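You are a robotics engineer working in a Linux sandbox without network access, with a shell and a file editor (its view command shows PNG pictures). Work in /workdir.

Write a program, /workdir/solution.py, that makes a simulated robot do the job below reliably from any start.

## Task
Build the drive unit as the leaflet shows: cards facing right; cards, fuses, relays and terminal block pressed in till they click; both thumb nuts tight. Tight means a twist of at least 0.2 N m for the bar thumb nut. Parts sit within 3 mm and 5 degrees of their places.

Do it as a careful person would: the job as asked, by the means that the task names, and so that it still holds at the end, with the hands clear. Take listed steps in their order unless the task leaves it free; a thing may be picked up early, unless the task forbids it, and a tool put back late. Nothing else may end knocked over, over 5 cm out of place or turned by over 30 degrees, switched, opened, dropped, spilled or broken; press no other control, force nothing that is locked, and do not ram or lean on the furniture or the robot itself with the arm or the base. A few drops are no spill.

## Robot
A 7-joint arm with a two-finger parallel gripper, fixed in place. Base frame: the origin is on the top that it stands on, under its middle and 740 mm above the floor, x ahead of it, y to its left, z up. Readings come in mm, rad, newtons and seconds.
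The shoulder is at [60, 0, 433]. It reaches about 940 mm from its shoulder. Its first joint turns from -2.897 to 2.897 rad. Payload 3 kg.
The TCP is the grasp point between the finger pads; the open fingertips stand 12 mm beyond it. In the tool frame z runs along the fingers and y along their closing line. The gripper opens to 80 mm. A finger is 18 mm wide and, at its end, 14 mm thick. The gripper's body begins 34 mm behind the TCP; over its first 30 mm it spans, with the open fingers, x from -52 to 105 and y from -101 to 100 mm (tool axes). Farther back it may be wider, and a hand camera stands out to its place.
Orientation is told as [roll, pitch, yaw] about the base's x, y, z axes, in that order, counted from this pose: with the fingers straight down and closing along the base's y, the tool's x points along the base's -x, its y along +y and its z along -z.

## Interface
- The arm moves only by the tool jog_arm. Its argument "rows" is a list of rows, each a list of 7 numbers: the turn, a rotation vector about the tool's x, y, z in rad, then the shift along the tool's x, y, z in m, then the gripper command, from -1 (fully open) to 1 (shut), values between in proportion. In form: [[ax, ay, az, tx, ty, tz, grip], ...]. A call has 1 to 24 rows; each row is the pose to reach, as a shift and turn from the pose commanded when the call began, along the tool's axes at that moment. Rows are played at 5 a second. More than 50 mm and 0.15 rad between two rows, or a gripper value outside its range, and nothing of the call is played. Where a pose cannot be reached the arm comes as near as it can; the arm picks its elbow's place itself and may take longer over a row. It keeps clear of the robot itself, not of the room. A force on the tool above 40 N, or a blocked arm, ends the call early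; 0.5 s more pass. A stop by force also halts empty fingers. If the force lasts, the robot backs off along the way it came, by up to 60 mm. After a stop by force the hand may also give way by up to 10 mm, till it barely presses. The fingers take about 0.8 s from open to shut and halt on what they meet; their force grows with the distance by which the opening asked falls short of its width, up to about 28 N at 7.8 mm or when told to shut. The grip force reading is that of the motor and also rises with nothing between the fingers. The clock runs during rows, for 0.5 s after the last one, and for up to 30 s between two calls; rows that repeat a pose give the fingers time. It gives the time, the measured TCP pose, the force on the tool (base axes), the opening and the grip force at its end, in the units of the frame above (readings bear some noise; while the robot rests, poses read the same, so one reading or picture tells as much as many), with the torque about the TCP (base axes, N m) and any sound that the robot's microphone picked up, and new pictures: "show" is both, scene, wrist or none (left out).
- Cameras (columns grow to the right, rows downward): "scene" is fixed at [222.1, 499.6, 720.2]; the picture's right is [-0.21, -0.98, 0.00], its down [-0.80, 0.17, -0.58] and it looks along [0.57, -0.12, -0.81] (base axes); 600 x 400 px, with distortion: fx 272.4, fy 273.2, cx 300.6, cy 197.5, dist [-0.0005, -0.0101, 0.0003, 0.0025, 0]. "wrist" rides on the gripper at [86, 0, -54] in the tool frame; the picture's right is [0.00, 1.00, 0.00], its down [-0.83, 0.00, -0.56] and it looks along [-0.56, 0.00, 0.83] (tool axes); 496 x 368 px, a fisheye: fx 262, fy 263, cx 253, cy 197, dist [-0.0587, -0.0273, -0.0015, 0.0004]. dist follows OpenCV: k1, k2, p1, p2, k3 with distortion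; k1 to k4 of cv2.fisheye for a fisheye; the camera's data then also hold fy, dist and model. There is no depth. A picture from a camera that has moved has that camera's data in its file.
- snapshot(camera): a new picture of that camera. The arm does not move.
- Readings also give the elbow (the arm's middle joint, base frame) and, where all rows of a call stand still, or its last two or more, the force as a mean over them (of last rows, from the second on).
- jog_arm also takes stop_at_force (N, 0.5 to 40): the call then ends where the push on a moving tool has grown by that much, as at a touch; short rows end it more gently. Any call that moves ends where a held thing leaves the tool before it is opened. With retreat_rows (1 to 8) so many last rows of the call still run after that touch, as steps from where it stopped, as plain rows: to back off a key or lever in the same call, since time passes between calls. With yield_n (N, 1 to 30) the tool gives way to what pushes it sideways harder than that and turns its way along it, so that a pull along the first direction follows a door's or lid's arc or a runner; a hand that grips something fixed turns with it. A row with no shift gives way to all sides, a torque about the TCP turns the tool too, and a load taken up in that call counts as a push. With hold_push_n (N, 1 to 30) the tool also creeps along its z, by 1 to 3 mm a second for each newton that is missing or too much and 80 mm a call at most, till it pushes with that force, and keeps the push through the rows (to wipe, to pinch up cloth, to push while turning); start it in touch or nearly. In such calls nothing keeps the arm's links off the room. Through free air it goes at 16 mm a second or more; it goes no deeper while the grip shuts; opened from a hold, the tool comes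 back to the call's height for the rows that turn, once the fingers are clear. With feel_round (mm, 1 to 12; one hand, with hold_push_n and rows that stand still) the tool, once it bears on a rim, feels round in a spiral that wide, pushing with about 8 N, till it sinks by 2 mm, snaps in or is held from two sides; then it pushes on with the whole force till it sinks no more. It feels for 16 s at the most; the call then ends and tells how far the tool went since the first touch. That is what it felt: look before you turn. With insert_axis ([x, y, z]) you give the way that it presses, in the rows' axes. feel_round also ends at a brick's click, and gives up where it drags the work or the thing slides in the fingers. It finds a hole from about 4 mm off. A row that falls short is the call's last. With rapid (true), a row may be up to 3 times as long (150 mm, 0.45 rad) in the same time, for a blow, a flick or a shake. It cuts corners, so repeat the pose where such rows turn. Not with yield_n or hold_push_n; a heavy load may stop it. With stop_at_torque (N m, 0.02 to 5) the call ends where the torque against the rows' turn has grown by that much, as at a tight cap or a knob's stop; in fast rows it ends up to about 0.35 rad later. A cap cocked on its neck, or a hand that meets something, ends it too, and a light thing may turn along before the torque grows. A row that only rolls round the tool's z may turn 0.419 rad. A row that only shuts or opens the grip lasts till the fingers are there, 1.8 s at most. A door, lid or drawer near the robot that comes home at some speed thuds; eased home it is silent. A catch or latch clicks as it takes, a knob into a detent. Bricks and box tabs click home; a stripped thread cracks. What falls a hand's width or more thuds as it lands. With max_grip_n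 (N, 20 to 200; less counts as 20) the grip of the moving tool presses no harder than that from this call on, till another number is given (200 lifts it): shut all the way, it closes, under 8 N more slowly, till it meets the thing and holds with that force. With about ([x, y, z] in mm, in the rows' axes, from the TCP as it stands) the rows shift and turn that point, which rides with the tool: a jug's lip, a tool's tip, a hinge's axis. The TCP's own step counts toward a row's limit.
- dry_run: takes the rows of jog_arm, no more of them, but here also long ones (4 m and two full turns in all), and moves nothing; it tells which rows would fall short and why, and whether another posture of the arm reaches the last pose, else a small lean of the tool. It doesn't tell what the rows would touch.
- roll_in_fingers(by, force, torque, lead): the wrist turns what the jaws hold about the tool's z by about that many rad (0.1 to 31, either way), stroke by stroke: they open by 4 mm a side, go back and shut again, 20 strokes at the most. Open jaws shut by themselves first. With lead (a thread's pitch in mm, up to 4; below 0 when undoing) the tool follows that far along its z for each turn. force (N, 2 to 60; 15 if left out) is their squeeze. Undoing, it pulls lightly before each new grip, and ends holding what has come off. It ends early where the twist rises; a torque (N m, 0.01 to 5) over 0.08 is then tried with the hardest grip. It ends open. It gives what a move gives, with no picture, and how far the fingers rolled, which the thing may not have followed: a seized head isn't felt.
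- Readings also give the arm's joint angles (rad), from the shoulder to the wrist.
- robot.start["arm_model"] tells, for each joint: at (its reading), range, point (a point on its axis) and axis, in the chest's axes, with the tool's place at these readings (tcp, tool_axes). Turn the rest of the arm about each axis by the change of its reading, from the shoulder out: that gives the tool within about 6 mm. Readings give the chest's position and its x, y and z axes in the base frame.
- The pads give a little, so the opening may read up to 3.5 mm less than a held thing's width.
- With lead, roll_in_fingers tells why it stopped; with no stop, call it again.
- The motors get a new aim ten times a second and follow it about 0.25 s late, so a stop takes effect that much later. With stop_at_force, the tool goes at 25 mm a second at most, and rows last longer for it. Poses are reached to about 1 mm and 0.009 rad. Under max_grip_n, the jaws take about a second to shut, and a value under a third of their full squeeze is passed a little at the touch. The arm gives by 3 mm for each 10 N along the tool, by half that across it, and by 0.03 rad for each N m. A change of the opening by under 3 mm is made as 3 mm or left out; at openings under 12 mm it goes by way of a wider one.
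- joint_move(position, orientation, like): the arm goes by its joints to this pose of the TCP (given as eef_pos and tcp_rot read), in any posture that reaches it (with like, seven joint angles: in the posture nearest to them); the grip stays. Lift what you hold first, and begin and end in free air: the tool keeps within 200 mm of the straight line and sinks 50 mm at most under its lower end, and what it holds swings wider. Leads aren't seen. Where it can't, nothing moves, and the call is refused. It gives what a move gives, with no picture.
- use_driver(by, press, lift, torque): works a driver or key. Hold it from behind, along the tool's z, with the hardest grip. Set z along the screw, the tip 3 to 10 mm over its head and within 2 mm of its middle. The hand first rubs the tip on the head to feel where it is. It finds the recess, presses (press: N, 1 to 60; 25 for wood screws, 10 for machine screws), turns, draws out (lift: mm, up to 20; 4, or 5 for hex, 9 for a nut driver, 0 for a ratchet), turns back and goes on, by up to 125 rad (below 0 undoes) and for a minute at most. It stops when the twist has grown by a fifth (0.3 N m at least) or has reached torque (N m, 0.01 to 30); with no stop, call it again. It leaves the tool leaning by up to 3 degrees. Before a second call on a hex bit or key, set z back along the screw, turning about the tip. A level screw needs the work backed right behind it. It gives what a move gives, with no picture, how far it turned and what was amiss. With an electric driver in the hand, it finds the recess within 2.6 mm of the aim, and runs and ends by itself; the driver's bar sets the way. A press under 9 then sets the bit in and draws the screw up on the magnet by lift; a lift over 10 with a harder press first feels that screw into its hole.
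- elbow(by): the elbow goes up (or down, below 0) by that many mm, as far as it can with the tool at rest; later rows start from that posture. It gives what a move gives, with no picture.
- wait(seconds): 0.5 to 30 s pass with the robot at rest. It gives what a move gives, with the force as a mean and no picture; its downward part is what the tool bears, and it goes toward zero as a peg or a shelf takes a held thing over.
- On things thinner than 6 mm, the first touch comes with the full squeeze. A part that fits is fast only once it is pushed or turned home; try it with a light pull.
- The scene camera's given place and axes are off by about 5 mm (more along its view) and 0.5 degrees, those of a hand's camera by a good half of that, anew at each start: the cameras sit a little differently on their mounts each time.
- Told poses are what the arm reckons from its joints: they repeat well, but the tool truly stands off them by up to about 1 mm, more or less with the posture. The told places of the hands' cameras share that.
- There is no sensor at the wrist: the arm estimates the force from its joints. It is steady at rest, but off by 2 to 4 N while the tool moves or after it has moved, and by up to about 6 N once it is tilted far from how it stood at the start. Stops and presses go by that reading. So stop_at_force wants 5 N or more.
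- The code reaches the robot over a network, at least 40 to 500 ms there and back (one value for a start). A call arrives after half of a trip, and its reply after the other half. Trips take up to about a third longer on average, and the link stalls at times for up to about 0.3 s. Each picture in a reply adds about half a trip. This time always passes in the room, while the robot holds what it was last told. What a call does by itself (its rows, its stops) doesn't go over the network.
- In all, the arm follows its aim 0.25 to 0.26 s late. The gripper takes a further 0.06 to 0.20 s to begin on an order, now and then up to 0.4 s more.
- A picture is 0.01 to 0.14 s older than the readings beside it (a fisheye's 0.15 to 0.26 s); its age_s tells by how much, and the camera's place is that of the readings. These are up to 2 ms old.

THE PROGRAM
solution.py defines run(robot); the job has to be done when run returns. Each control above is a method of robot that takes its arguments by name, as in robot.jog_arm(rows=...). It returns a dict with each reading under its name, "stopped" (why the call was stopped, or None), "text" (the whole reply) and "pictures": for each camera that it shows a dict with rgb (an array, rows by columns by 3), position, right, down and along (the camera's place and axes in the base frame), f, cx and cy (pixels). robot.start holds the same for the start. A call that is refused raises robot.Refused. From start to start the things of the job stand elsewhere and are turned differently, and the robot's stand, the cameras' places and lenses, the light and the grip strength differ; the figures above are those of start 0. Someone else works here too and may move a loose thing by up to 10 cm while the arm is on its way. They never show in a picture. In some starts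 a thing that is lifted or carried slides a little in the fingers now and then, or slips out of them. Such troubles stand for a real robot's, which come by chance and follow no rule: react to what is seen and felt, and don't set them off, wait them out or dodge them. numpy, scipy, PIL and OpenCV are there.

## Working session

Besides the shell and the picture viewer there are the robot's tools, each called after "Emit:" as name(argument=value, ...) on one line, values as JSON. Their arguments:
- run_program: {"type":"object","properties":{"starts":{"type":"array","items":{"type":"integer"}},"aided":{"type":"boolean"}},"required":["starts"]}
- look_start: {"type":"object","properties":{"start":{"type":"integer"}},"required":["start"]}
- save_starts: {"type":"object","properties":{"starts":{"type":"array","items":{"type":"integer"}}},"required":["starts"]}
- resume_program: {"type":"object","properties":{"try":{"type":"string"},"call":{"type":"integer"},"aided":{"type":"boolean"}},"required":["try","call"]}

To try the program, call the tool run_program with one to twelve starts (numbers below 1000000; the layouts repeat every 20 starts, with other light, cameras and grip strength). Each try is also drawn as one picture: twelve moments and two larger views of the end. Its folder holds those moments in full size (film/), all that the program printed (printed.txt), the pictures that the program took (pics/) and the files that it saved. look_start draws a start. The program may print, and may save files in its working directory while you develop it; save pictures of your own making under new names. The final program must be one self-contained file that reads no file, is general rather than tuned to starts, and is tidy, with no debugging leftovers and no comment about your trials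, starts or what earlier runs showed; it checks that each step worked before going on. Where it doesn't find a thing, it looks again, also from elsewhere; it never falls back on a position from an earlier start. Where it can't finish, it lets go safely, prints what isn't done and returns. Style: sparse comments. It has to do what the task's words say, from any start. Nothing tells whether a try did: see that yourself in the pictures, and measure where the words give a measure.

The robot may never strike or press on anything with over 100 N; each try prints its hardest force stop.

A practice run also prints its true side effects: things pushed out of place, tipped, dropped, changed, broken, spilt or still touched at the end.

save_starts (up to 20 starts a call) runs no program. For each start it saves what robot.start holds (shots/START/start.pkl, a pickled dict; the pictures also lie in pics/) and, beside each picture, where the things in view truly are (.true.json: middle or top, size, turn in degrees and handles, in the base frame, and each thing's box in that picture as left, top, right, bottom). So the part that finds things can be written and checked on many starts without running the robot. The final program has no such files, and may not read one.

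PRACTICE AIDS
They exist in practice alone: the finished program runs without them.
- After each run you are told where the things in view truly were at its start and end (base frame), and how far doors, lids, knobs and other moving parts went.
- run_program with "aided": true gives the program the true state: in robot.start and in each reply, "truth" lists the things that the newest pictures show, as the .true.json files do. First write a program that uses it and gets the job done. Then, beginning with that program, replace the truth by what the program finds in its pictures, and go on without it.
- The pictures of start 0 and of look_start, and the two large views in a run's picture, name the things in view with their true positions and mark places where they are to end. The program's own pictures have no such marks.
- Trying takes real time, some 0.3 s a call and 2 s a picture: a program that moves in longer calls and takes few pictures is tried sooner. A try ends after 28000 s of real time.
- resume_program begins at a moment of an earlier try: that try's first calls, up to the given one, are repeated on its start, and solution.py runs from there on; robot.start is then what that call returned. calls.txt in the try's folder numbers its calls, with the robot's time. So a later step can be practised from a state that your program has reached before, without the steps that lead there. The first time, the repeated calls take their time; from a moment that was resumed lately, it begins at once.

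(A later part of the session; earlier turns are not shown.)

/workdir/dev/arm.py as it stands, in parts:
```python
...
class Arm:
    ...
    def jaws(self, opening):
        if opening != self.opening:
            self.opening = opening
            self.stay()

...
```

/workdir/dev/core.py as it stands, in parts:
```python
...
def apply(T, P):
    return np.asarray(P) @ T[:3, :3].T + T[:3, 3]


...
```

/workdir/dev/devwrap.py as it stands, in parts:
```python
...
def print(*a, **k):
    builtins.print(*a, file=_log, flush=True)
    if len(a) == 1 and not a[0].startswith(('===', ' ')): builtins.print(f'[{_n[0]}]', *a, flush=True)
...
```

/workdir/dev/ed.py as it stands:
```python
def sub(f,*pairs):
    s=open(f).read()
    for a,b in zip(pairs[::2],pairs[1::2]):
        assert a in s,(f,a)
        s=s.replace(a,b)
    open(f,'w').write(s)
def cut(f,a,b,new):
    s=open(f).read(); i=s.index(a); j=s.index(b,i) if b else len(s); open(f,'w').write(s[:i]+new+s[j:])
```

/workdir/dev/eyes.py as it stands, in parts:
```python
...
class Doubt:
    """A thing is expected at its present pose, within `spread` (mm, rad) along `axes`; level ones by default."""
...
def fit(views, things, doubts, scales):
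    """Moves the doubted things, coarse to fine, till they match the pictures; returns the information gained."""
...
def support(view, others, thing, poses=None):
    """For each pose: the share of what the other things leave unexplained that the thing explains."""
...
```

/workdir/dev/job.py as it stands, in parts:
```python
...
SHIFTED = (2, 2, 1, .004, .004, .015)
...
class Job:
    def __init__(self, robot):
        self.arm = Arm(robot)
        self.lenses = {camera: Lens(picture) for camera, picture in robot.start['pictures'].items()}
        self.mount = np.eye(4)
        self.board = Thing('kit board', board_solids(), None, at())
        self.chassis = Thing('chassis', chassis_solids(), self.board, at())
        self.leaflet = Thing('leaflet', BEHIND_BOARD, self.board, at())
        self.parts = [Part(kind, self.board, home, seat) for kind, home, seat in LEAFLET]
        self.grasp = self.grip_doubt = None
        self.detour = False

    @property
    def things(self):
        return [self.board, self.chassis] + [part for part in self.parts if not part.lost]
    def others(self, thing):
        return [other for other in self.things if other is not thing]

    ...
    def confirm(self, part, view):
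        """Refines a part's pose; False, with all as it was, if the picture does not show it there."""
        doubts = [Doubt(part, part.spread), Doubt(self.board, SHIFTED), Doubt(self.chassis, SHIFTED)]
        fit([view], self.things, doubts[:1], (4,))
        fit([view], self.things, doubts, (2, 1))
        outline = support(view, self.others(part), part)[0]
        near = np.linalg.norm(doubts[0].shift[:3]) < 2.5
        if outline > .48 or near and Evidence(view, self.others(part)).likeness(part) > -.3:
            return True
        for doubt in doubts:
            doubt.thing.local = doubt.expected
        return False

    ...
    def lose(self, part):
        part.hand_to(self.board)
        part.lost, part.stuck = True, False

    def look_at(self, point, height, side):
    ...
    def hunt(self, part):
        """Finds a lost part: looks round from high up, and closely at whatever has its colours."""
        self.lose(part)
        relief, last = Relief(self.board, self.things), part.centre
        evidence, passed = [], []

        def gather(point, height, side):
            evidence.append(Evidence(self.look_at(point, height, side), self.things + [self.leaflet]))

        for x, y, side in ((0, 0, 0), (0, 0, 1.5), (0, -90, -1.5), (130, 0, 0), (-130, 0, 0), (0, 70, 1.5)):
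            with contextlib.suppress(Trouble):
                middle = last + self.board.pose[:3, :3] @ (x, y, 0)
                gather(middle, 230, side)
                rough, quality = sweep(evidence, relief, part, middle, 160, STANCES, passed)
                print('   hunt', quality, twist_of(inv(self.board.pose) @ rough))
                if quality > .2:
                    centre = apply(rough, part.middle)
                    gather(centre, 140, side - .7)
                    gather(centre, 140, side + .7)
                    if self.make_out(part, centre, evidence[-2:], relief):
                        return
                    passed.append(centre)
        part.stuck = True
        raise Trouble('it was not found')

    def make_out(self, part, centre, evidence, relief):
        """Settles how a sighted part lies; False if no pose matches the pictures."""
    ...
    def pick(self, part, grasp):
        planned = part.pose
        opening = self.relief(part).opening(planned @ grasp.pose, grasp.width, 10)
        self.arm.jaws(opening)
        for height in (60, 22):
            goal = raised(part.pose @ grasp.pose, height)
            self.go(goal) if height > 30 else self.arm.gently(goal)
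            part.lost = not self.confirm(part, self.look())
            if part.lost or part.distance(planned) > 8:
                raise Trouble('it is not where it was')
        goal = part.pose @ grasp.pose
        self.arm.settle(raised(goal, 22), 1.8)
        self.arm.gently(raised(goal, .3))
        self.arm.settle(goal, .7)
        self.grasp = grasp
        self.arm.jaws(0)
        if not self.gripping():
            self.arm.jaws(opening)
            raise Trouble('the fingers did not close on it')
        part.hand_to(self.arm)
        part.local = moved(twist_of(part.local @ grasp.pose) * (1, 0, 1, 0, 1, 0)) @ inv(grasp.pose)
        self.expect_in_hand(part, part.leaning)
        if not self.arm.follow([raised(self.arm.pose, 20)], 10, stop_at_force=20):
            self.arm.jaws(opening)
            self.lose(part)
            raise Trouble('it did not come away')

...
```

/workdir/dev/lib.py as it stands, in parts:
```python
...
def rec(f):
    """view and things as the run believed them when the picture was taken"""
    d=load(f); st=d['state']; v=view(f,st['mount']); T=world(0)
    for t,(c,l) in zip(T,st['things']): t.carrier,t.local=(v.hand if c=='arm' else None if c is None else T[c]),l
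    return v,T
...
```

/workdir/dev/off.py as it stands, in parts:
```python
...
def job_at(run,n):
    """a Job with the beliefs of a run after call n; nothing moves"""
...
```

View /workdir/pics/q44.png

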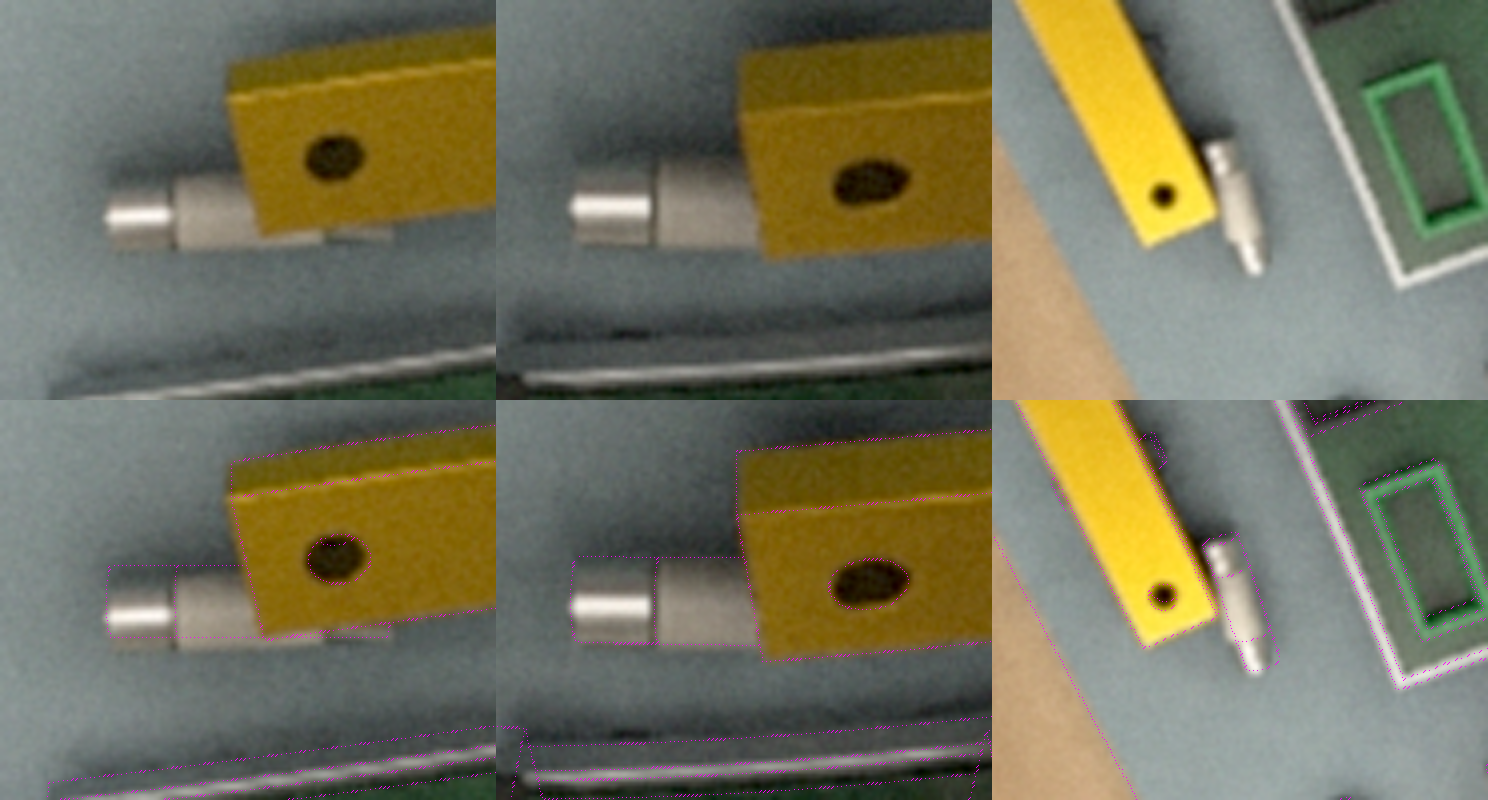

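```bash
cd /workdir/dev; sed -n 30,164p model.py | grep -n "" | sed -n 20,135p | cut -d: -f2-; cat plan.py
```

```text
class Kind:
    """A sort of part, standing on its origin.

    It is held at height `grip`, the fingertips `bite` beyond that, across one of `jaws` (yaw in degrees, width).
    `entry` is how far it travels from meeting its socket to being home; a catch on the way yields below `catch` N.
    """
    name: str
    solids: list
    grip: float
    bite: float
    jaws: list
    entry: float
    catch: float = 0
    rest: str = 'floor'
    rolls: tuple = (0,)
    round_about: int = None


ALL_ROUND = range(0, 180, 30)
FUSE = Kind('fuse', [Solid((-9.7, 9.7), (-4.9, 4.9), (.1, 9.9), 'beige', axis=0)]
            + [Solid(span(14.3 * i, 9.2), (-4.9, 4.9), (.1, 9.9), 'steel', axis=0) for i in SIDES],
            5, 3, [(0, 10), (90, 38)], 5, 15, 'cradle', (0, -8, 8, -14, 14), 0)
RELAY = Kind('relay', [block(0, 0, 21.7, 27.8, (0, 5.3), 'black'), block(0, 0, 21.3, 27.2, (5.3, 36), 'orange')],
             26, 8, [(90, 22), (0, 28)], 7, 20)
TERMINAL = Kind('terminal block', [block(0, 0, 35.7, 13.7, (0, 24), 'green')]
                + [disc(x, 0, 4.8, (24, 24.2), 'steel') for x in (-12, -4, 4, 12)],
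                19, 7, [(0, 14), (90, 36)], 9, 12)
CAPACITOR = Kind('capacitor', [disc(0, 0, 29.7, (0, 46.8), 'blue'), disc(0, 0, 23.2, (46.8, 48.3), 'steel')],
                 37, 8, [(yaw, 30) for yaw in ALL_ROUND], 14, round_about=2)
FAN = Kind('fan', [block(0, 0, 14.7, 49.7, (0, 49.6), 'black', [Solid((-7.4, 7.4), (-23.2, 23.2), (1.6, 48), axis=0)]),
                   Solid((-7, 7), (-9.8, 9.8), (15, 34.6), 'black', axis=0),
                   Solid((-.5, .5), (-23.2, 23.2), (1.6, 48), 'mask', axis=0)],
           39, 8, [(0, 50), (90, 15)], 16)
HEAT_SINK = [Solid((1, 4.4), (-18.8, 18.8), (17.5, 45.7), 'steel'),
             *[Solid((4.4, 12.1), span(5.16 * k - 18.05, 1.5), (17.5, 45.7), 'steel') for k in range(8)]]
PROCESSOR = Kind('processor card', card_solids('blue', 'red', [Solid((1, 4), (-13.8, 13.8), (18, 45.6), 'black')]),
                 69.5, 6.5, [(0, 40)], 43.5, 20, 'holder')
AXIS = Kind('axis card', card_solids('card', 'black', HEAT_SINK), 69.5, 6.5, [(0, 40)], 43.5, 20, 'holder')
BAR = Kind('clamp bar', [block(0, 0, 212.7, 21.7, (0, 7.7), 'yellow', [disc(95.5 * i, 0, 7.3, (0, 7.7)) for i in SIDES])],
           4, 2.5, [(0, 22)], 19, 0, 'blocks', (0, -2, 2))
NUT = Kind('thumb nut', [disc(0, 0, 15.6, (0, 5.7), 'brass'), disc(0, 0, 25.6, (5.7, 15.8), 'brass', [disc(0, 0, 6.4, (5.7, 15.8))])],
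           11, 7, [(yaw, 26) for yaw in ALL_ROUND], 11, round_about=2)

# The leaflet's order: what, where the kit board holds it, and where it goes on the chassis.
LEAFLET = [(FUSE, at(200, -107, 16), at(-105, -56, 23.6)),
           (FUSE, at(265, -107, 16), at(-45, -56, 23.6)),
           (RELAY, at(195, -47, FLOOR), at(12, -56, DECK)),
           (RELAY, at(255, -47, FLOOR), at(56, -56, DECK)),
           (TERMINAL, at(215, 18, FLOOR), at(110, -56, DECK)),
           (CAPACITOR, at(205, 88, FLOOR), at(92, 40, DECK)),
           (FAN, at(280, 88, FLOOR), at(130, 30, DECK)),
           *[(AXIS if k else PROCESSOR, frame((*HOLDERS[k], FLOOR), (0, .04, 0)), at(SLOTS[k], 18, DECK))
             for k in range(6)],
           (BAR, at(0, -124, 16), at(-37.5, 18, 92)),
           (NUT, at(315, -47, FLOOR), at(*STUDS[0], 100)),
           (NUT, at(315, 18, FLOOR), at(*STUDS[1], 100))]


# The leaflet leans back on its stand somewhere behind the board.
BEHIND_BOARD = [Solid((-260, 260), (156 + z / 2, 420), (0, z + 10), 'mask') for z in range(0, 270, 10)]


# How far (mm, rad) a resting part may be from where it is thought to be.
ON_BOARD = (4, 4, .1, .002, .002, .12)
IN_HOLDER = (2, 4, .1, .02, .02, .04)
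LEANING = (4, 4, 2, .1, .1, .12)


class Thing:
    """Solids that move as one; `local` is their pose on whatever carries them."""

    def __init__(self, name, solids, carrier, local):
        self.name, self.solids, self.carrier, self.local = name, solids, carrier, local
        self.hull = np.vstack([solid.hull for solid in solids])

    @property
    def pose(self):
        return self.carrier.pose @ self.local if self.carrier else self.local

    @pose.setter
    def pose(self, pose):
        self.local = inv(self.carrier.pose) @ pose if self.carrier else pose

    def hand_to(self, carrier):
        self.carrier, self.local = carrier, inv(carrier.pose) @ self.pose

    def lineage(self):
        return [self] + (self.carrier.lineage() if isinstance(self.carrier, Thing) else [])

    def distance(self, pose):
        """How far any of its points is from where it would be at that pose."""
        return np.linalg.norm(apply(self.pose, self.hull) - apply(pose, self.hull), axis=1).max()


class Part(Thing):
    def __init__(self, kind, board, home, seat):
        super().__init__(kind.name, kind.solids, board, home)
        self.kind, self.home, self.seat = kind, home, seat
        self.lost = self.stuck = self.leaning = False
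        self.blocked = 0
        self.middle = (self.hull.min(0) + self.hull.max(0)) / 2

    @property
    def centre(self):
        return apply(self.pose, self.middle)

    @property
    def spread(self):
        return LEANING if self.leaning else IN_HOLDER if self.kind.rest == 'holder' else ON_BOARD

    def twins(self, spins):
        """Poses that look the same as the present one; a round part is spun by these angles (degrees)."""
        axis = self.kind.round_about
        turns = [(0, 0, 0)] if axis is None else np.outer(np.radians(spins), np.eye(3)[axis])
        flips = (0,) if self.kind.rest == 'holder' else (0, np.pi)
        return [self.pose @ frame(self.middle, turn) @ frame(-self.middle) @ at(yaw=flip) for flip in flips for turn in turns]


# ---------------------------------------------------------------- room for the hand

TIGHT = 4


class Relief:
    """The heights of things seen from above, in cells of 1 mm along the kit board's axes."""
    GAPS = (1, 2, 4, 7, 12)

    def __init__(self, board, things):
        self.to_cells = at(560, 380) @ inv(board.pose)
        self.heights = np.zeros((800, 1120), np.float32)
        shapes = [apply(self.to_cells @ thing.pose, solid.hull) for thing in things for solid in thing.solids]
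        for points in sorted(shapes, key=lambda points: points[:, 2].max()):
            outline = cv2.convexHull(np.rint(points[:, :2] * 8).astype(np.int32))
            cv2.fillConvexPoly(self.heights, outline, float(points[:, 2].max()), shift=3)

    def widened(self):
        return [cv2.dilate(self.heights, np.ones((2 * gap - 1,) * 2)) for gap in self.GAPS]

    def cells(self, points):
        x, y, z = np.moveaxis(apply(self.to_cells, points), -1, 0)
        return (np.clip(y + .5, 0, 799).astype(int), np.clip(x + .5, 0, 1119).astype(int)), z

    def room(self, tool, opening):
        """The gap that the hand keeps when it comes down to this pose; negative if it hits something."""
        points = hand_points(round(opening))
        cells, z = self.cells(apply(tool, points))
        tips = points[:, 2] > -6
        if (z <= self.widened[0][cells] + 1 + tips / 2).any():
            return -1
        return next(gap for gap, heights in zip(self.GAPS[::-1], self.widened[::-1]) if (tips | (z > heights[cells] + gap)).all())

    def opening(self, tool, width, play):
        """The width with as much of that play as there is room for."""
        return width + next((play for play in range(play, TIGHT, -1) if self.room(tool, width + play) > 0), TIGHT)

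    def clearings(self, radius):
        """Points on the board, in its frame, with that much bare floor round them."""
        free = cv2.distanceTransform(np.uint8(abs(self.heights - FLOOR) < 3), cv2.DIST_L2, 3)
        points = np.mgrid[-325:340:20, -140:130:20, 0:1].reshape(3, -1).T
        return points[free[points[:, 1] + 380, points[:, 0] + 560] > radius]

    def settle(self, poses, hull):
        """Raises or lowers the poses till the hull's lowest points rest on what is under them."""
        cells, z = self.cells(hull @ poses[:, :3, :3].transpose(0, 2, 1) + poses[:, None, :3, 3])
        feet = z < z.min(1, keepdims=True) + 5
        ground = np.sort(np.where(feet, self.heights[cells], np.inf), 1)[np.arange(len(z)), feet.sum(1) // 2]
        poses[:, 2, 3] += ground - z.min(1)
        return poses

    def route(self, start, goal, points):
        """Tool poses that take the points up, over whatever stands or may have been put between, and down."""
        way = between(start, goal, 24, .12)
        heights = []
        for pose in way:
            cells, z = self.cells(apply(pose, points))
            heights.append(pose[2, 3] + max((np.maximum(self.widened[-1][cells], 58) + 12 - z).max(), 0))
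        count = np.arange(len(way))
        heights = (heights - 18 * abs(count - count[:, None])).max(1)
        heights = np.minimum(np.maximum.accumulate(heights), np.maximum.accumulate(heights[::-1])[::-1])
        return [raised(pose, height - pose[2, 3]) for pose, height in zip(way, heights)] + [goal]


def shell(x, y, z):
    """Points all over a box that may taper: x and y hold its bounds at the two ends in z."""
    sizes = [np.ptp(x), np.ptp(y), np.ptp(z)]
    unit = np.stack(np.meshgrid(*(np.linspace(0, 1, int(size / 4) + 2) for size in sizes)), -1).reshape(-1, 3)
    a, b, c = unit[((unit == 0) | (unit == 1)).any(1)].T

    def blend(ends, share):
        return ends[0] + (ends[1] - ends[0]) * share

    return np.c_[blend([blend(end, a) for end in x], c), blend([blend(end, b) for end in y], c), blend(z, c)]


@functools.lru_cache(None)
def hand_points(opening):
    half = opening / 2
    finger = np.vstack([shell([(-9, 9), (-10.5, 10.5)], [(half, half + 14), (half, half + 27)], (12, -20)),
                        shell([(-10.5, 10.5)] * 2, [(half, half + 27)] * 2, (-20, -34))])
    return np.vstack([finger, finger * (1, -1, 1),
                      shell([(-16, 16), (-19, 19)], [(-96, 96), (-101, 101)], (-34, -39)),
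                      shell([(-19, 19), (-24, 24)], [(-101, 101)] * 2, (-39, -62)),
                      shell([(-24, 24), (-32, 32)], [(-101, 101)] * 2, (-62, -100)),
                      shell([(-52, -24)] * 2, [(-17, 17)] * 2, (-44, -80)),
                      shell([(72, 105)] * 2, [(-24, 24)] * 2, (-47, -80)),
                      shell([(24, 72)] * 2, [(-14, 14)] * 2, (-66, -80)),
                      shell([(-45, 45)] * 2, [(-45, 45)] * 2, (-100, -200))])


@dataclass(eq=False)
class Grasp:
    pose: np.ndarray
    width: float


@functools.lru_cache(None)
def grasps(kind):
    """Ways to hold a part, as tool poses in its frame, and how awkward each is."""
    holds = [(at(z=kind.grip, yaw=np.radians(yaw)), width, rank * (len(kind.jaws) == 2))
             for rank, (yaw, width) in enumerate(kind.jaws)]
    if kind.rest == 'floor':  # by foot and top, for one that has fallen over
        height = round(max(solid.hi[2] for solid in kind.solids))
        holds += [(frame((0, 0, height / 2), (side * np.pi / 2, 0, 0)), height, 0) for side in SIDES]
    pitches = [side * pitch for pitch in (5, 10, 15, 22, 30, 36, 41, 46, 55, 65, 78, 90, 105, 134) for side in SIDES] + [0]
    shorts = (0, 1.5, 3, 6)[:3 + (kind.bite > 7)]
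    asides = (0,) if kind.round_about == 2 else (0, 7, -7)
    found = {}
    for (hold, width, rank), back, pitch, roll in itertools.product(holds, (0, 180), pitches, kind.rolls):
        turn = Rotation.from_euler('ZXY', (back, roll, pitch), degrees=True).as_rotvec()
        for short, aside in itertools.product(shorts, asides):
            pose = hold @ frame(turn=turn) @ DOWN @ at(x=aside, z=kind.bite - short - 12)
            points = apply(pose, hand_points(width + 6))
            underfoot = apply(pose, hand_points(width))[:, 2].min() < .8
            points = points[abs(points).max(1) < 110]
            if not any(((points > solid.lo - 2) & (points < solid.hi + 2)).all(1).any()
                       for solid in kind.solids if solid.axis is None):
                found[Grasp(pose, width)] = (abs(pitch) + abs(roll)) / 12 + short + 1.5 * abs(aside) + rank + 8 * underfoot
    return found
```

```bash
cd /workdir/dev; cat off.py; cat b9.py | head -40; cat x6.py
```

```text
from lib import *
class FakeRobot:
    Refused=RuntimeError
    def __init__(s,start): s.start=start
def job_at(run,n):
    """a Job with the beliefs of a run after call n; nothing moves"""
    j=Job(FakeRobot(pickle.load(open(f'/workdir/runs/{run}/start.pkl','rb'))))
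    f=open(f'/workdir/runs/{run}/states.pkl','rb')
    with contextlib.suppress(EOFError):
        while True:
            st=pickle.load(f)
            if st['n']>n: break
    j.mount=st['mount']
    for t,(c,l) in zip(j.things,st['things']): t.carrier,t.local=(None if c is None else j.arm if c=='arm' else j.things[c]),l
    for p,fl in zip(j.parts,st['flags']): p.lost,p.leaning,p.blocked=fl
    j.arm.jaws=lambda o:None; j.arm.can_follow=lambda w:True
    return j
"""make_out benchmark: stores all trials"""
from off import *
import sys,io
from multiprocessing import Pool
C=pickle.load(open('cases2.pkl','rb'))
def one(i):
    fs,k,c,tr,lost=C[i]; run=fs[1].split('/')[-2]; n=int(fs[1][-8:-4]); j=job_at(run,n); p=j.parts[k]
    ev=[]
    for f in fs:
        v,T=rec(f); O=T[:2]+[t for m,t in enumerate(T[2:]) if m not in lost]
        fit([v],O,[Doubt(T[0],SHIFTED),Doubt(T[1],SHIFTED)],(2,)); ev.append(Evidence(v,O+[Thing('l',BEHIND_BOARD,T[0],at())]))
    j.board.local,j.chassis.local=T[0].local,T[1].local; p.lost=True; p.hand_to(j.board); t=time.time()
    buf=io.StringIO()
    with contextlib.redirect_stdout(buf): ok=j.make_out(p,c,ev,Relief(j.board,j.things))
    tilt=np.degrees(np.arccos(p.pose[2,2]))
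    return f"{i} {run[4:]} {p.name[:5]} {ok} c {p.centre.round(1)} tilt {tilt:.0f} az {np.degrees(np.arctan2(*p.local[1::-1,2])):.0f} true {tr and (tr['centre'],tr['tilt'])} {time.time()-t:.0f}s"+(buf.getvalue().replace('\n',' ')[9:-45] if V else '')
V='v' in sys.argv; I=[int(x) for x in sys.argv[1:] if x!='v'] or range(len(C))
with Pool(2) as P:
    for l in P.imap(one,I): print(l)

# drop each listed part once at a row of its carry
_align, _inst2 = Job.align, Job.install
_done = set()
def align(j, part, base, place, entry):
    k = j.parts.index(part); a = j.arm
    if k in DROPS and k not in _done:
        _done.add(k)
        way = j.route(j.relief(part), a.pose, base.pose @ place @ at(z=entry + 50) @ inv(part.local), part, j.grasp)
        way = [pose for p, q in zip([a.pose] + way, way) for pose in between(p, q, 40, .125)[1:]]
        n = DROPS[k] if DROPS[k] >= 1 else int(DROPS[k] * len(way)); n = min(n, len(way) - 1)
        if n > 20: a.follow(way[:n - 20]); way = way[n - 20:]; n = 20
        rows = a.rows(way[:n + 2])
        for r in rows[n:]: r[6] = 1 - (j.grasp.width + 8) / 40
        a.call('jog_arm', rows=rows); a.stay(); print(f'DROP {k} {part.name} at row {n} of {len(way)}')
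        raise Trouble('it slipped out of the fingers')
    return _align(j, part, base, place, entry)
def install2(j, part):
    r = _inst2(j, part); k = j.parts.index(part)
    if not r and k not in _failed: _failed.add(k); return False
    return True
_failed = set()
Job.align, Job.install = align, install2
_run2 = run
def run(robot):
    global DROPS
    import zlib
    r = np.random.default_rng(zlib.crc32(robot.start['pictures']['scene']['rgb'].tobytes()))
    DROPS = {int(k): r.uniform(.05, .6) for k in r.choice(16, 8, replace=False)}
    _run2(robot)
```

```bash
cd /workdir/dev; cat > q45.py <<'E'
from off import *
run='030_start124'
def rv(n): return rec(f'/workdir/runs/{run}/v{n:04d}.pkl')
for old,new in (((33,36),(40,42)),((50,53),(56,)),((64,67),(70,)),((78,81),(84,86))):
  for joint in (0,1):
    j=job_at(run,new[0]); p=j.parts[0]; olds=[rv(n)[0] for n in old]*joint
    out=[apply(p.local,p.middle)]
    for n in new:
        v,T=rv(n); j.board.local,j.chassis.local=T[0].local,T[1].local
        d=[Doubt(p,p.spread),Doubt(j.board,SHIFTED),Doubt(j.chassis,SHIFTED)]
        fit([v]+olds,j.things,d[:1],(4,)); fit([v]+olds,j.things,d,(2,1))
        out+=[apply(p.local,p.middle),support(v,j.others(p),p)]
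    print(joint,p.leaning,*out)
E
export OMP_NUM_THREADS=1 OPENBLAS_NUM_THREADS=1; python3 q45.py; grep -n "class Match" -A75 core.py
```

```text
0 True [ 108.7  -107.41   11.31] [ 108.63 -107.71   11.67] [0.35] [ 110.45 -102.27   12.97] [0.46]
1 True [ 108.7  -107.41   11.31] [ 108.42 -109.16   13.51] [0.36] [ 108.63 -109.58   12.95] [0.31]
0 False [ 108.63 -108.41   13.28] [ 108.63 -108.41   13.28] [0.31]
1 False [ 108.63 -108.41   13.28] [ 108.63 -108.41   13.28] [0.32]
0 False [ 108.5  -108.51   13.22] [ 108.5  -108.51   13.22] [0.35]
1 False [ 108.5  -108.51   13.22] [ 108.5  -108.51   13.22] [0.36]
0 False [ 108.7  -108.69   12.78] [ 108.69 -108.67   12.78] [0.39] [ 110.47 -101.23   12.74] [0.46]
1 False [ 108.7  -108.69   12.78] [ 108.77 -109.04   12.83] [0.29] [ 108.62 -108.97   12.87] [0.4]
187:class Match:
188-    """A window of a picture, explained by the faces of bodies.
189-
190-    Each face takes whatever smooth colour fits best, so only the outlines count.
191-    """
192-
193-    def __init__(self, lens, rgb, bodies, scale, window):
194-        self.lens, self.scale = lens, scale
195-        height, width = (n // scale for n in lens.shape)
196-        left, top = np.clip(window[:2] // scale, 0, (width - 4, height - 4)).astype(int)
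197-        right, bottom = np.clip(window[2:] // scale, (left + 4, top + 4), (width, height)).astype(int)
198-        image = cv2.GaussianBlur(rgb.astype(np.float32), (0, 0), .55 * scale)
199-        image = cv2.resize(image[:height * scale, :width * scale], (width, height), interpolation=cv2.INTER_AREA)
200-        self.image = image[top:bottom, left:right]
201-        self.depth, self.label, self.rays = render(lens, bodies, scale, np.array([left, top, right, bottom]))
202-        paints = [None] + [solid.paint for solids, _ in bodies for solid in solids]
203-        masked = np.array([paint == 'mask' for paint in paints])[self.label // 8] | (self.rays[2] < np.cos(1.02))
204-        self.masked = cv2.dilate(np.uint8(masked), np.ones((9, 9), np.uint8)) > 0
205-
206-    def edges(self):
207-        """Rows of column, row, direction, the faces on both sides, the solid in front, and the point on it."""
208-        depth, label, found = self.depth, self.label, []
209-        for axis in (0, 1):
210-            v, u = np.nonzero(np.diff(label, axis=1 - axis))
211-            first, second = (v, u), (v + axis, u + 1 - axis)
212-            gap = depth[first] - depth[second]
213-            front = np.where(abs(gap) < 1.5 * self.scale, label[first] > label[second], gap < 0)
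214-            v, u = np.where(front, first, second)
215-            found.append(np.c_[(first[1] + second[1]) / 4 - .25, (first[0] + second[0]) / 4 - .25,
216-                               np.full(len(v), axis), label[first], label[second], label[v, u] // 8 - 1,
217-                               (self.rays[:, v, u] * depth[v, u]).T][~self.masked[v, u]])
218-        return np.vstack(found)
219-
220-    def basis(self, face, u, v):
221-        """Keys and weights of a face's colour: a constant plus a coarse bilinear field."""
222-        u, v = np.maximum(u, 0) / 14, np.maximum(v, 0) / 14
223-        keys, weights = [face * 4096 + 4095], [np.ones(len(face))]
224-        for i, j in ((0, 0), (0, 1), (1, 0), (1, 1)):
225-            keys.append(face * 4096 + (u.astype(int) + i) * 64 + v.astype(int) + j)
226-            weights.append(abs(1 - i - u % 1) * abs(1 - j - v % 1))
227-        return np.array(keys), np.array(weights)
228-
229-    def design(self, v, u):
230-        """The keys of the face colours that show in these pixels, and their shares in each pixel."""
231-        taps = np.arange(-4, 6)
232-        bell = np.exp(-(taps - .5) ** 2 / 8)
233-        bell = np.outer(bell, bell).ravel() / bell.sum() ** 2
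234-        label = np.pad(self.label, 5, 'edge')
235-        seen = label.ravel()[((2 * v + 5) * label.shape[1] + 2 * u + 5)[:, None] + (taps[:, None] * label.shape[1] + taps).ravel()]
236-        cover = sparse.csr_matrix((np.tile(bell, len(v)), seen.ravel(), np.arange(len(v) + 1) * len(bell)))
237-        cover = (cover @ sparse.identity(cover.shape[1], format='csr')).tocoo()
238-        keys, weights = self.basis(cover.col.astype(int), u[cover.row], v[cover.row])
239-        keys, column = np.unique(keys, return_inverse=True)
240-        return keys, sparse.csr_matrix(((weights * cover.data).ravel(), (np.tile(cover.row, 5), column.ravel())))
241-
242-    @staticmethod
243-    def painter(keys, A, trust):
244-        """The least-squares map from pixel values to face colours."""
245-        At = A.T.multiply(trust).tocsr()
246-        ridge = sparse.diags(np.where(keys % 4096 == 4095, .01, .3))
247-        solver = splu((At @ A + ridge).tocsc(), 'MMD_AT_PLUS_A', 0, options={'SymmetricMode': True})
248-        return lambda values: solver.solve(At @ values)
249-
250-    def misfit(self, v, u):
251-        """What stays unexplained in these pixels, on a scale that lifts the shadows."""
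252-        keys, A = self.design(v, u)
253-        colours = np.sqrt(self.image[v, u].astype(float) + 10)
254-        colours -= colours.mean(0)
255-        return ((colours - A @ self.painter(keys, A, np.ones(len(v)))(colours)) ** 2).mean(1)
256-
257-    def equations(self, motion):
258-        """Normal equations of a step that betters the match.
259-
260-        motion(points, solid numbers) tells how points move with each unknown.
261-        """
262-        edges = self.edges()
```

```bash
cd /workdir/dev; python3 - <<'E'
from ed import *
sub('job.py','''        self.detour = False

''','''        self.detour = False
        self.sightings = []

''','''        fit([view], self.things, doubts[:1], (4,))
        fit([view], self.things, doubts, (2, 1))
''','''        fit([view] + self.sightings, self.things, doubts[:1], (4,))
        fit([view] + self.sightings, self.things, doubts, (2, 1))
''','''        part.lost, part.stuck = True, False
''','''        part.lost, part.stuck, self.sightings = True, False, []
''','''                    if self.make_out(part, centre, evidence[-2:], relief):
                        return
''','''                    if self.make_out(part, centre, evidence[-2:], relief):
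                        self.sightings = [e.view for e in evidence[-2:]]
                        return
''','''        self.grasp = grasp
        self.arm.jaws(0)
''','''        self.grasp, self.sightings = grasp, []
        self.arm.jaws(0)
''')
E
for r in ../runs/026* ../runs/023*; do echo $(basename $r); grep -E "^DROP|: it |: there|: the |FAILED|hunted" $r/log.txt | sed -E 's/^   hunted.*(False|True) (\[.*\])$/  at \2/' | tr -s ' ' | awk '/^DROP/{if(l)print l; l=$2" "$3; next} {l=l" |"$0} END{print l}' | grep FAILED | cut -c1-330; grep -c ^DROP $r/log.txt; done
```

```text
026_start60
0 fuse |fuse: it slipped out of the fingers | at [ 33.69 -21. 16.78 -0.04 0.07 1.12] | at [316.47 -48.57 -9.09 0.14 0.51 -0.53] | at [ -65.63 -124.68 -0.55 -0.06 -0.23 -0.55] |fuse: it was not found | at [267.7 -53.77 -1.9 0.07 0.37 -0.37] | at [279.97 95.28 44.88 -0.26 1.2 0.37] | at [-110.25 -38.28 34.62 -0.87 1.21 1.03] |fuse
12 axis |axis card: it slipped out of the fingers | at [29.51 15.4 12.5 -0.06 -0.01 0.01] |axis card: it was not found | at [ 55.92 -33.81 -2.82 1.25 -1.28 1.36] | at [-335.59 -79.23 10.03 -1.39 -1.21 -1.18] |axis card: it was not found |FAILED 12 | at [ 19.75 -15.92 19.48 0.02 -0. 0.18] | at [-344.79 -133.92 -5.97 -0.06 0.04 1.
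14 thumb |thumb nut: it slipped out of the fingers | at [75.71 0.47 15.27 -0.01 0.05 0.27] |thumb nut: there is no way to take it | at [76.36 -0.23 14.87 -0.01 0.05 0.53] |thumb nut: there is no way to take it |FAILED 14
15 thumb |thumb nut: it slipped out of the fingers | at [266.54 16.04 8.84 0. 0. 0. ] |1056 2472s tighten.run_down roll tcp [ 56.8 16.9 117. ] F [-1.2 0.2 -0.9] w 38.9 T [ 0.14 -0.02 -0.02] fingers rolled: 1.047|strokes: 4|stopped: the twist at the wrist rose to the torque asked for | at [77.07 0.16 36.75 3.08 0.59 -0.08] |thumb
8
026_start62
3 relay |relay: it slipped out of the fingers | at [ 78.18 -33.47 35.25 -0.55 -1.44 0.41] |relay: there is no way to take it | at [ 78.19 -33.64 35.21 -0.55 -1.44 0.4 ] |relay: there is no way to take it |FAILED 3
8 axis |axis card: it slipped out of the fingers | at [-196.22 55.65 11.19 0.2 1.09 -0.34] |axis card: there is no way to take it | at [-196.13 55.87 10.59 0.21 1.09 -0.34] |axis card: there is no way to take it |FAILED 8
9 axis |axis card: it slipped out of the fingers | at [-192.72 -35.6 8.44 -0.45 0.94 0.8 ] |axis card: there is no way to take it | at [-192.57 -35.59 8.66 -0.45 0.94 0.8 ] |axis card: there is no way to take it |FAILED 9
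10 axis |axis card: it slipped out of the fingers | at [-63.79 171.56 7.57 0.02 1.56 -0.07] |axis card: there is no way to take it | at [ -2.06 165.43 10.64 -2.17 -0.01 2.25] |axis card: there is no way to take it |FAILED 10
11 axis |axis card: it slipped out of the fingers | at [-191.66 -113.93 18.46 -0.31 1.48 0.33] |axis card: there is no way to take it | at [-191.81 -113.7 18.71 -0.31 1.48 0.32] |axis card: there is no way to take it |FAILED 11 | at [ 78.28 -33.18 35.14 -0.51 -1.44 0.41] |relay: there is no way to take it | at [ 78.65 -33.2 34.8
8
026_start65
0 fuse |fuse: it slipped out of the fingers | at [268.36 -41.91 8.42 -0. 0. 0.62] | at [ 151.91 -101.68 8.8 -0. -0. 0.03] | at [ 272.02 -196.09 16.19 -0. 0. 0. ] | at [ 339.13 -171.53 0.69 -0. 0. 1.56] | at [-85.82 46.37 27. -0.02 0.03 0.69] | at [ 258.59 -198.82 19.42 -0. -1.57 -0. ] |fuse: it was not found | at [268.41 -43.43 
7 processor |processor card: it slipped out of the fingers | at [-237.89 -7.54 36.99 0.52 1.57 0.94] |processor card: there is no way to take it | at [-243.06 4.25 36.78 0.95 1.35 1.14] |processor card: there is no way to take it |FAILED 7
9 axis |axis card: it slipped out of the fingers | at [-51.62 -21.99 12.59 0.65 -1.57 0.14] | at [-277.84 -47.63 8. 0. 0.08 0. ] |axis card: it is not where it was | at [-56.75 -6.01 19.46 1.33 -1.44 0.85] | at [ 16.79 -95.16 24.66 -0.54 -1.32 -0.73] |axis card: there is no way to take it | at [ 16.34 -95.19 24.57 -0.53 -1.32 -0
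12 axis |axis card: it slipped out of the fingers | at [-78.1 -46.41 19.94 -0.13 -0.01 1.62] | at [-210.68 -57.45 7.82 0. 0.04 -0.01] | at [ 352.74 -139.3 8.38 0. -0. 0.09] | at [ 330.09 -145.22 7.45 0. 0. 0.73] | at [ 440.58 -206.54 -0.32 0. 0. 0.68] | at [357.95 -94.66 0.5 0. 0. 0.38] |fuse: there is no way to take it | at [35
7
026_start67
11 axis |axis card: it slipped out of the fingers | at [-92.31 7.3 6.79 -0.01 0.03 0.05] | at [-55.38 18.08 8.67 -0.01 0.04 -0.04] |axis card: it was not found | at [-164.03 -32.69 17.75 -0.27 1.53 0.01] |axis card: there is no way to take it |FAILED 11 | at [-153.41 -33.99 9.48 -0.08 0.39 0.2 ] |axis card: there is no way to ta
14 thumb |thumb nut: it slipped out of the fingers | at [105.11 35.44 34.45 1.21 1.21 -1.21] | at [111.32 -16.81 19.86 -0.02 0.05 0.29] |thumb nut: there is no way to take it | at [103.38 22.89 46.5 -1.44 1.03 1.45] | at [111.59 -15.98 18.85 0.05 0.01 0.31] |thumb nut: it was not found |FAILED 14
15 thumb |thumb nut: it slipped out of the fingers | at [317.13 17.5 8.87 0. -0. 0.01] |946 2052s tighten.run_down roll tcp [ 58.1 16.8 117.4] F [-1.2 -0.8 -0.3] w 38.8 T [ 0.31 -0.16 -0.06] fingers rolled: 2.862|strokes: 3|stopped: the twist at the wrist rose to the torque asked for | at [20.15 37.03 37.59 -1. 1.47 0.89] | at [
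8
026_start72
0
026_start74
2 relay |relay: it slipped out of the fingers | at [118.49 -97.96 44.26 3.08 -0.61 0. ] |relay: there is no way to take it | at [118.54 -97.91 43.85 3.08 -0.61 0. ] |relay: there is no way to take it |FAILED 2
12 axis |axis card: it slipped out of the fingers | at [-77.05 -19.61 82.55 -2.68 1.35 -0.21] | at [-210.89 -48.9 8.05 0. 0.04 0. ] | at [118.35 -97.98 44.68 3.08 -0.61 0. ] |relay: there is no way to take it | at [118.55 -98.02 44.13 3.08 -0.61 0. ] |relay: there is no way to take it |FAILED 2
8
023_start40
7
023_start42
10 axis |axis card: it slipped out of the fingers | at [-209.7 227.05 8.63 0.01 0.05 -0.01] | at [-211.24 48.37 8.44 0.01 0.05 -0. ] |axis card: it was not found | at [-221.25 254.48 9.18 0.01 0.05 -0.06] | at [-219.1 -281.24 17.91 -0.96 1.09 1.37] | at [-19.62 253.5 9.13 -0.01 0.03 0.06] |axis card: it was not found |FAILED 10 
7
023_start45
0 fuse |fuse: it slipped out of the fingers | at [155.26 -83.94 8.22 -0. -0. 0.14] |fuse: there is no way to take it | at [155.3 -84.23 7.93 -0. -0. 0.14] |fuse: there is no way to take it |FAILED 0
2 relay |relay: it slipped out of the fingers | at [179.75 -22.12 22.46 1.34 0.99 0.98] |relay: there is no way to take it | at [179.87 -22.1 22. 1.34 0.99 0.99] |relay: there is no way to take it |FAILED 2
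10 axis |axis card: it slipped out of the fingers | at [-197.93 59.56 18.87 0.12 1.48 -0.16] |axis card: there is no way to take it | at [-197.44 59.48 16.37 0.09 1.45 -0.2 ] |axis card: there is no way to take it |FAILED 10 | at [155.37 -84.32 8.42 0. -0.01 0.14] |fuse: there is no way to take it | at [155.61 -84.5 7.71 0. -0.0
7
```

```bash
cd /workdir; for r in runs/0{1[0-9],20,22,24,25,27,30}_*; do [ -f $r/log.txt ] && grep -q "slipped out" $r/log.txt && ! grep -q ^DROP $r/log.txt && { echo $(basename $r); grep -E -B4 "slipped out of the fingers" $r/log.txt | grep -E "^[0-9]+ [0-9]+s|slipped" | cut -c1-130 | sed -E 's/F \[[^]]*\]//'; }; done 2>/dev/null | head -80
```

```text
019_start11
88 144s fetch.pick 3 tcp [196.2 -46.9  38.9]  w 31.7 
89 145s fetch.pick 1 tcp [196.3 -47.1  39.1]  w 21.4 
90 146s fetch.pick 3 seat [184.1   9.7   9.4   4.    1.5  -1.8]  w 21.4 
91 148s align.go 11 seat [116.8   5.5  50.8   0.   -8.4  -0.9]  w 0.0 q [ 0.2  0.8  0.3  1.9 -0.4  0.5 -1.7] sto
relay: it slipped out of the fingers; trying again
024_start103
478 713s fetch.pick 3 tcp [314.6 -46.1  26.5]  w 36.1 
479 714s fetch.pick 1 tcp [314.4 -46.2  26.1]  w 25.3 
480 716s fetch.pick 3 seat [449.1 -64.  -71.4   8.9   3.8   5.7]  w 25.3 
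481 718s align.go 9 seat [329.  -17.8 -38.2   1.2   1.8  -1.3]  w 0.0 q [ 0.6  0.9 -0.   1.8  0.3  0.2 -0.5] sto
thumb nut: it slipped out of the fingers
627 1057s fetch.pick 3 tcp [314.4  17.9  26.9]  w 36.1 
628 1058s fetch.pick 1 tcp [314.4  17.8  27. ]  w 25.3 
629 1060s fetch.pick 3 seat [258.3  -0.2 -72.2  -2.5   3.5  -1.6]  w 25.3 
630 1061s align.go 19 seat [243.5   8.7 -30.1 -13.6  22.5 151.9]  w 0.0 q [ 0.6  1.2  0.1  1.2 -0.   0.7 -0.3] s
thumb nut: it slipped out of the fingers
024_start109
617 984s fetch.pick 3 tcp [306.   18.7  26.1]  w 35.8 
618 985s fetch.pick 1 tcp [307.1  18.7  26.5]  w 25.2 
619 986s fetch.pick 3 seat [249.2  -0.9 -71.8   3.5  -5.4  -1.4]  w 0.0 stopped in row 3: the held thing left th
thumb nut: it slipped out of the fingers
027_start111
161 283s fetch.pick 3 tcp [205.9  88.1  49.6]  w 40.1 
162 284s fetch.pick 1 tcp [205.9  88.   49.7]  w 29.2 
163 285s fetch.pick 3 seat [113.6  47.6  10.6  -4.7  -8.   -1.8]  w 29.2 
164 287s align.go 9 seat [ 44.7  19.4  52.8  -3.6 -12.1  -0.8]  w 0.0 q [ 0.4  0.7  0.2  2.  -0.3  0.5 -1. ] stoppe
capacitor: it slipped out of the fingers
027_start113
101 198s fetch.pick 1 tcp [254.2 -46.2  43.2]  w 31.4 
102 199s fetch.pick 1 tcp [254.2 -46.2  43.3]  w 21.3 
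103 200s fetch.pick 3 seat [198.4   9.8   8.5   6.6   4.8   1.4]  w 21.3 
104 201s align.go 12 seat [184.    8.3  50.8   4.6   1.8   1.4]  w 0.0 q [ 0.3  1.1  0.3  1.3 -0.3  0.8 -1.7] stopp
relay: it slipped out of the fingers
366 592s fetch.pick 1 tcp [-207.7   58.9   82.2]  w 50.1 
367 594s fetch.pick 1 tcp [-206.8   58.4   82.1]  w 39.2 
368 595s fetch.pick 3 seat [-188.7   40.7    9.9    1.2   45.9    0.8]  w 40.0 
369 596s align.go 12 seat [-188.4   40.6   15.1    2.1   43.9    1.4]  w 0.0 q [ 0.3  0.3  0.2  2.8 -0.4  0.5  0
axis card: it slipped out of the fingers
531 884s fetch.pick 1 tcp [313.4 -46.7  24. ]  w 35.6 
532 885s fetch.pick 1 tcp [313.3 -46.9  24. ]  w 25.2 
533 886s fetch.pick 3 seat [448.2 -65.7 -71.3   0.4  -0.8   4.4]  w 21.0 
534 887s align.go 23 seat [449.  -65.3 -67.6  -1.5  -2.8   3.9]  w 0.0 q [ 0.2  1.4  0.5  0.9 -0.7  0.7 -3.1] st
thumb nut: it slipped out of the fingers
030_start122
100 194s fetch.pick 1 tcp [254.7 -46.9  42.6]  w 31.5 
101 196s fetch.pick 1 tcp [254.7 -47.   42.6]  w 21.3 
102 197s fetch.pick 3 seat [198.2  10.3   7.6   6.3  -0.1  -2.4]  w 21.3 
103 198s align.go 12 seat [173.4   9.3  51.   -0.7   1.   -2.4]  w 0.0 q [ 0.4  1.   0.3  1.5 -0.4  0.7 -1.6] st
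relay: it slipped out of the fingers
409 659s fetch.pick 3 tcp [-261.2  -58.2   83.5]  w 50.1 
410 660s fetch.pick 1 tcp [-261.3  -57.7   83.5]  w 50.1 
411 661s fetch.pick 1 tcp [-261.3  -57.5   83.6]  w 39.1 
412 663s fetch.pick 3 seat [-269.   -75.2   10.     0.8   45.4   -0.9]  w 13.7 stopped in row 3: the held thing 
axis card: it slipped out of the fingers
030_start124
21 57s fetch.pick 1 tcp [ 200.  -109.5   33.4]  w 20.2 
22 58s fetch.pick 1 tcp [ 200.  -108.7   33.3]  w 8.8 
23 60s fetch.pick 3 seat [305.1 -51.7  13.2  -0.7  -0.6 -10.5]  w 8.8 
24 62s align.go 16 seat [174.5 -29.4  46.1  -3.7  -8.5  -2.4]  w 0.0 q [ 0.7  0.8 -0.4  2.   0.7  0.6 -1. ] hear
fuse: it slipped out of the fingers
```

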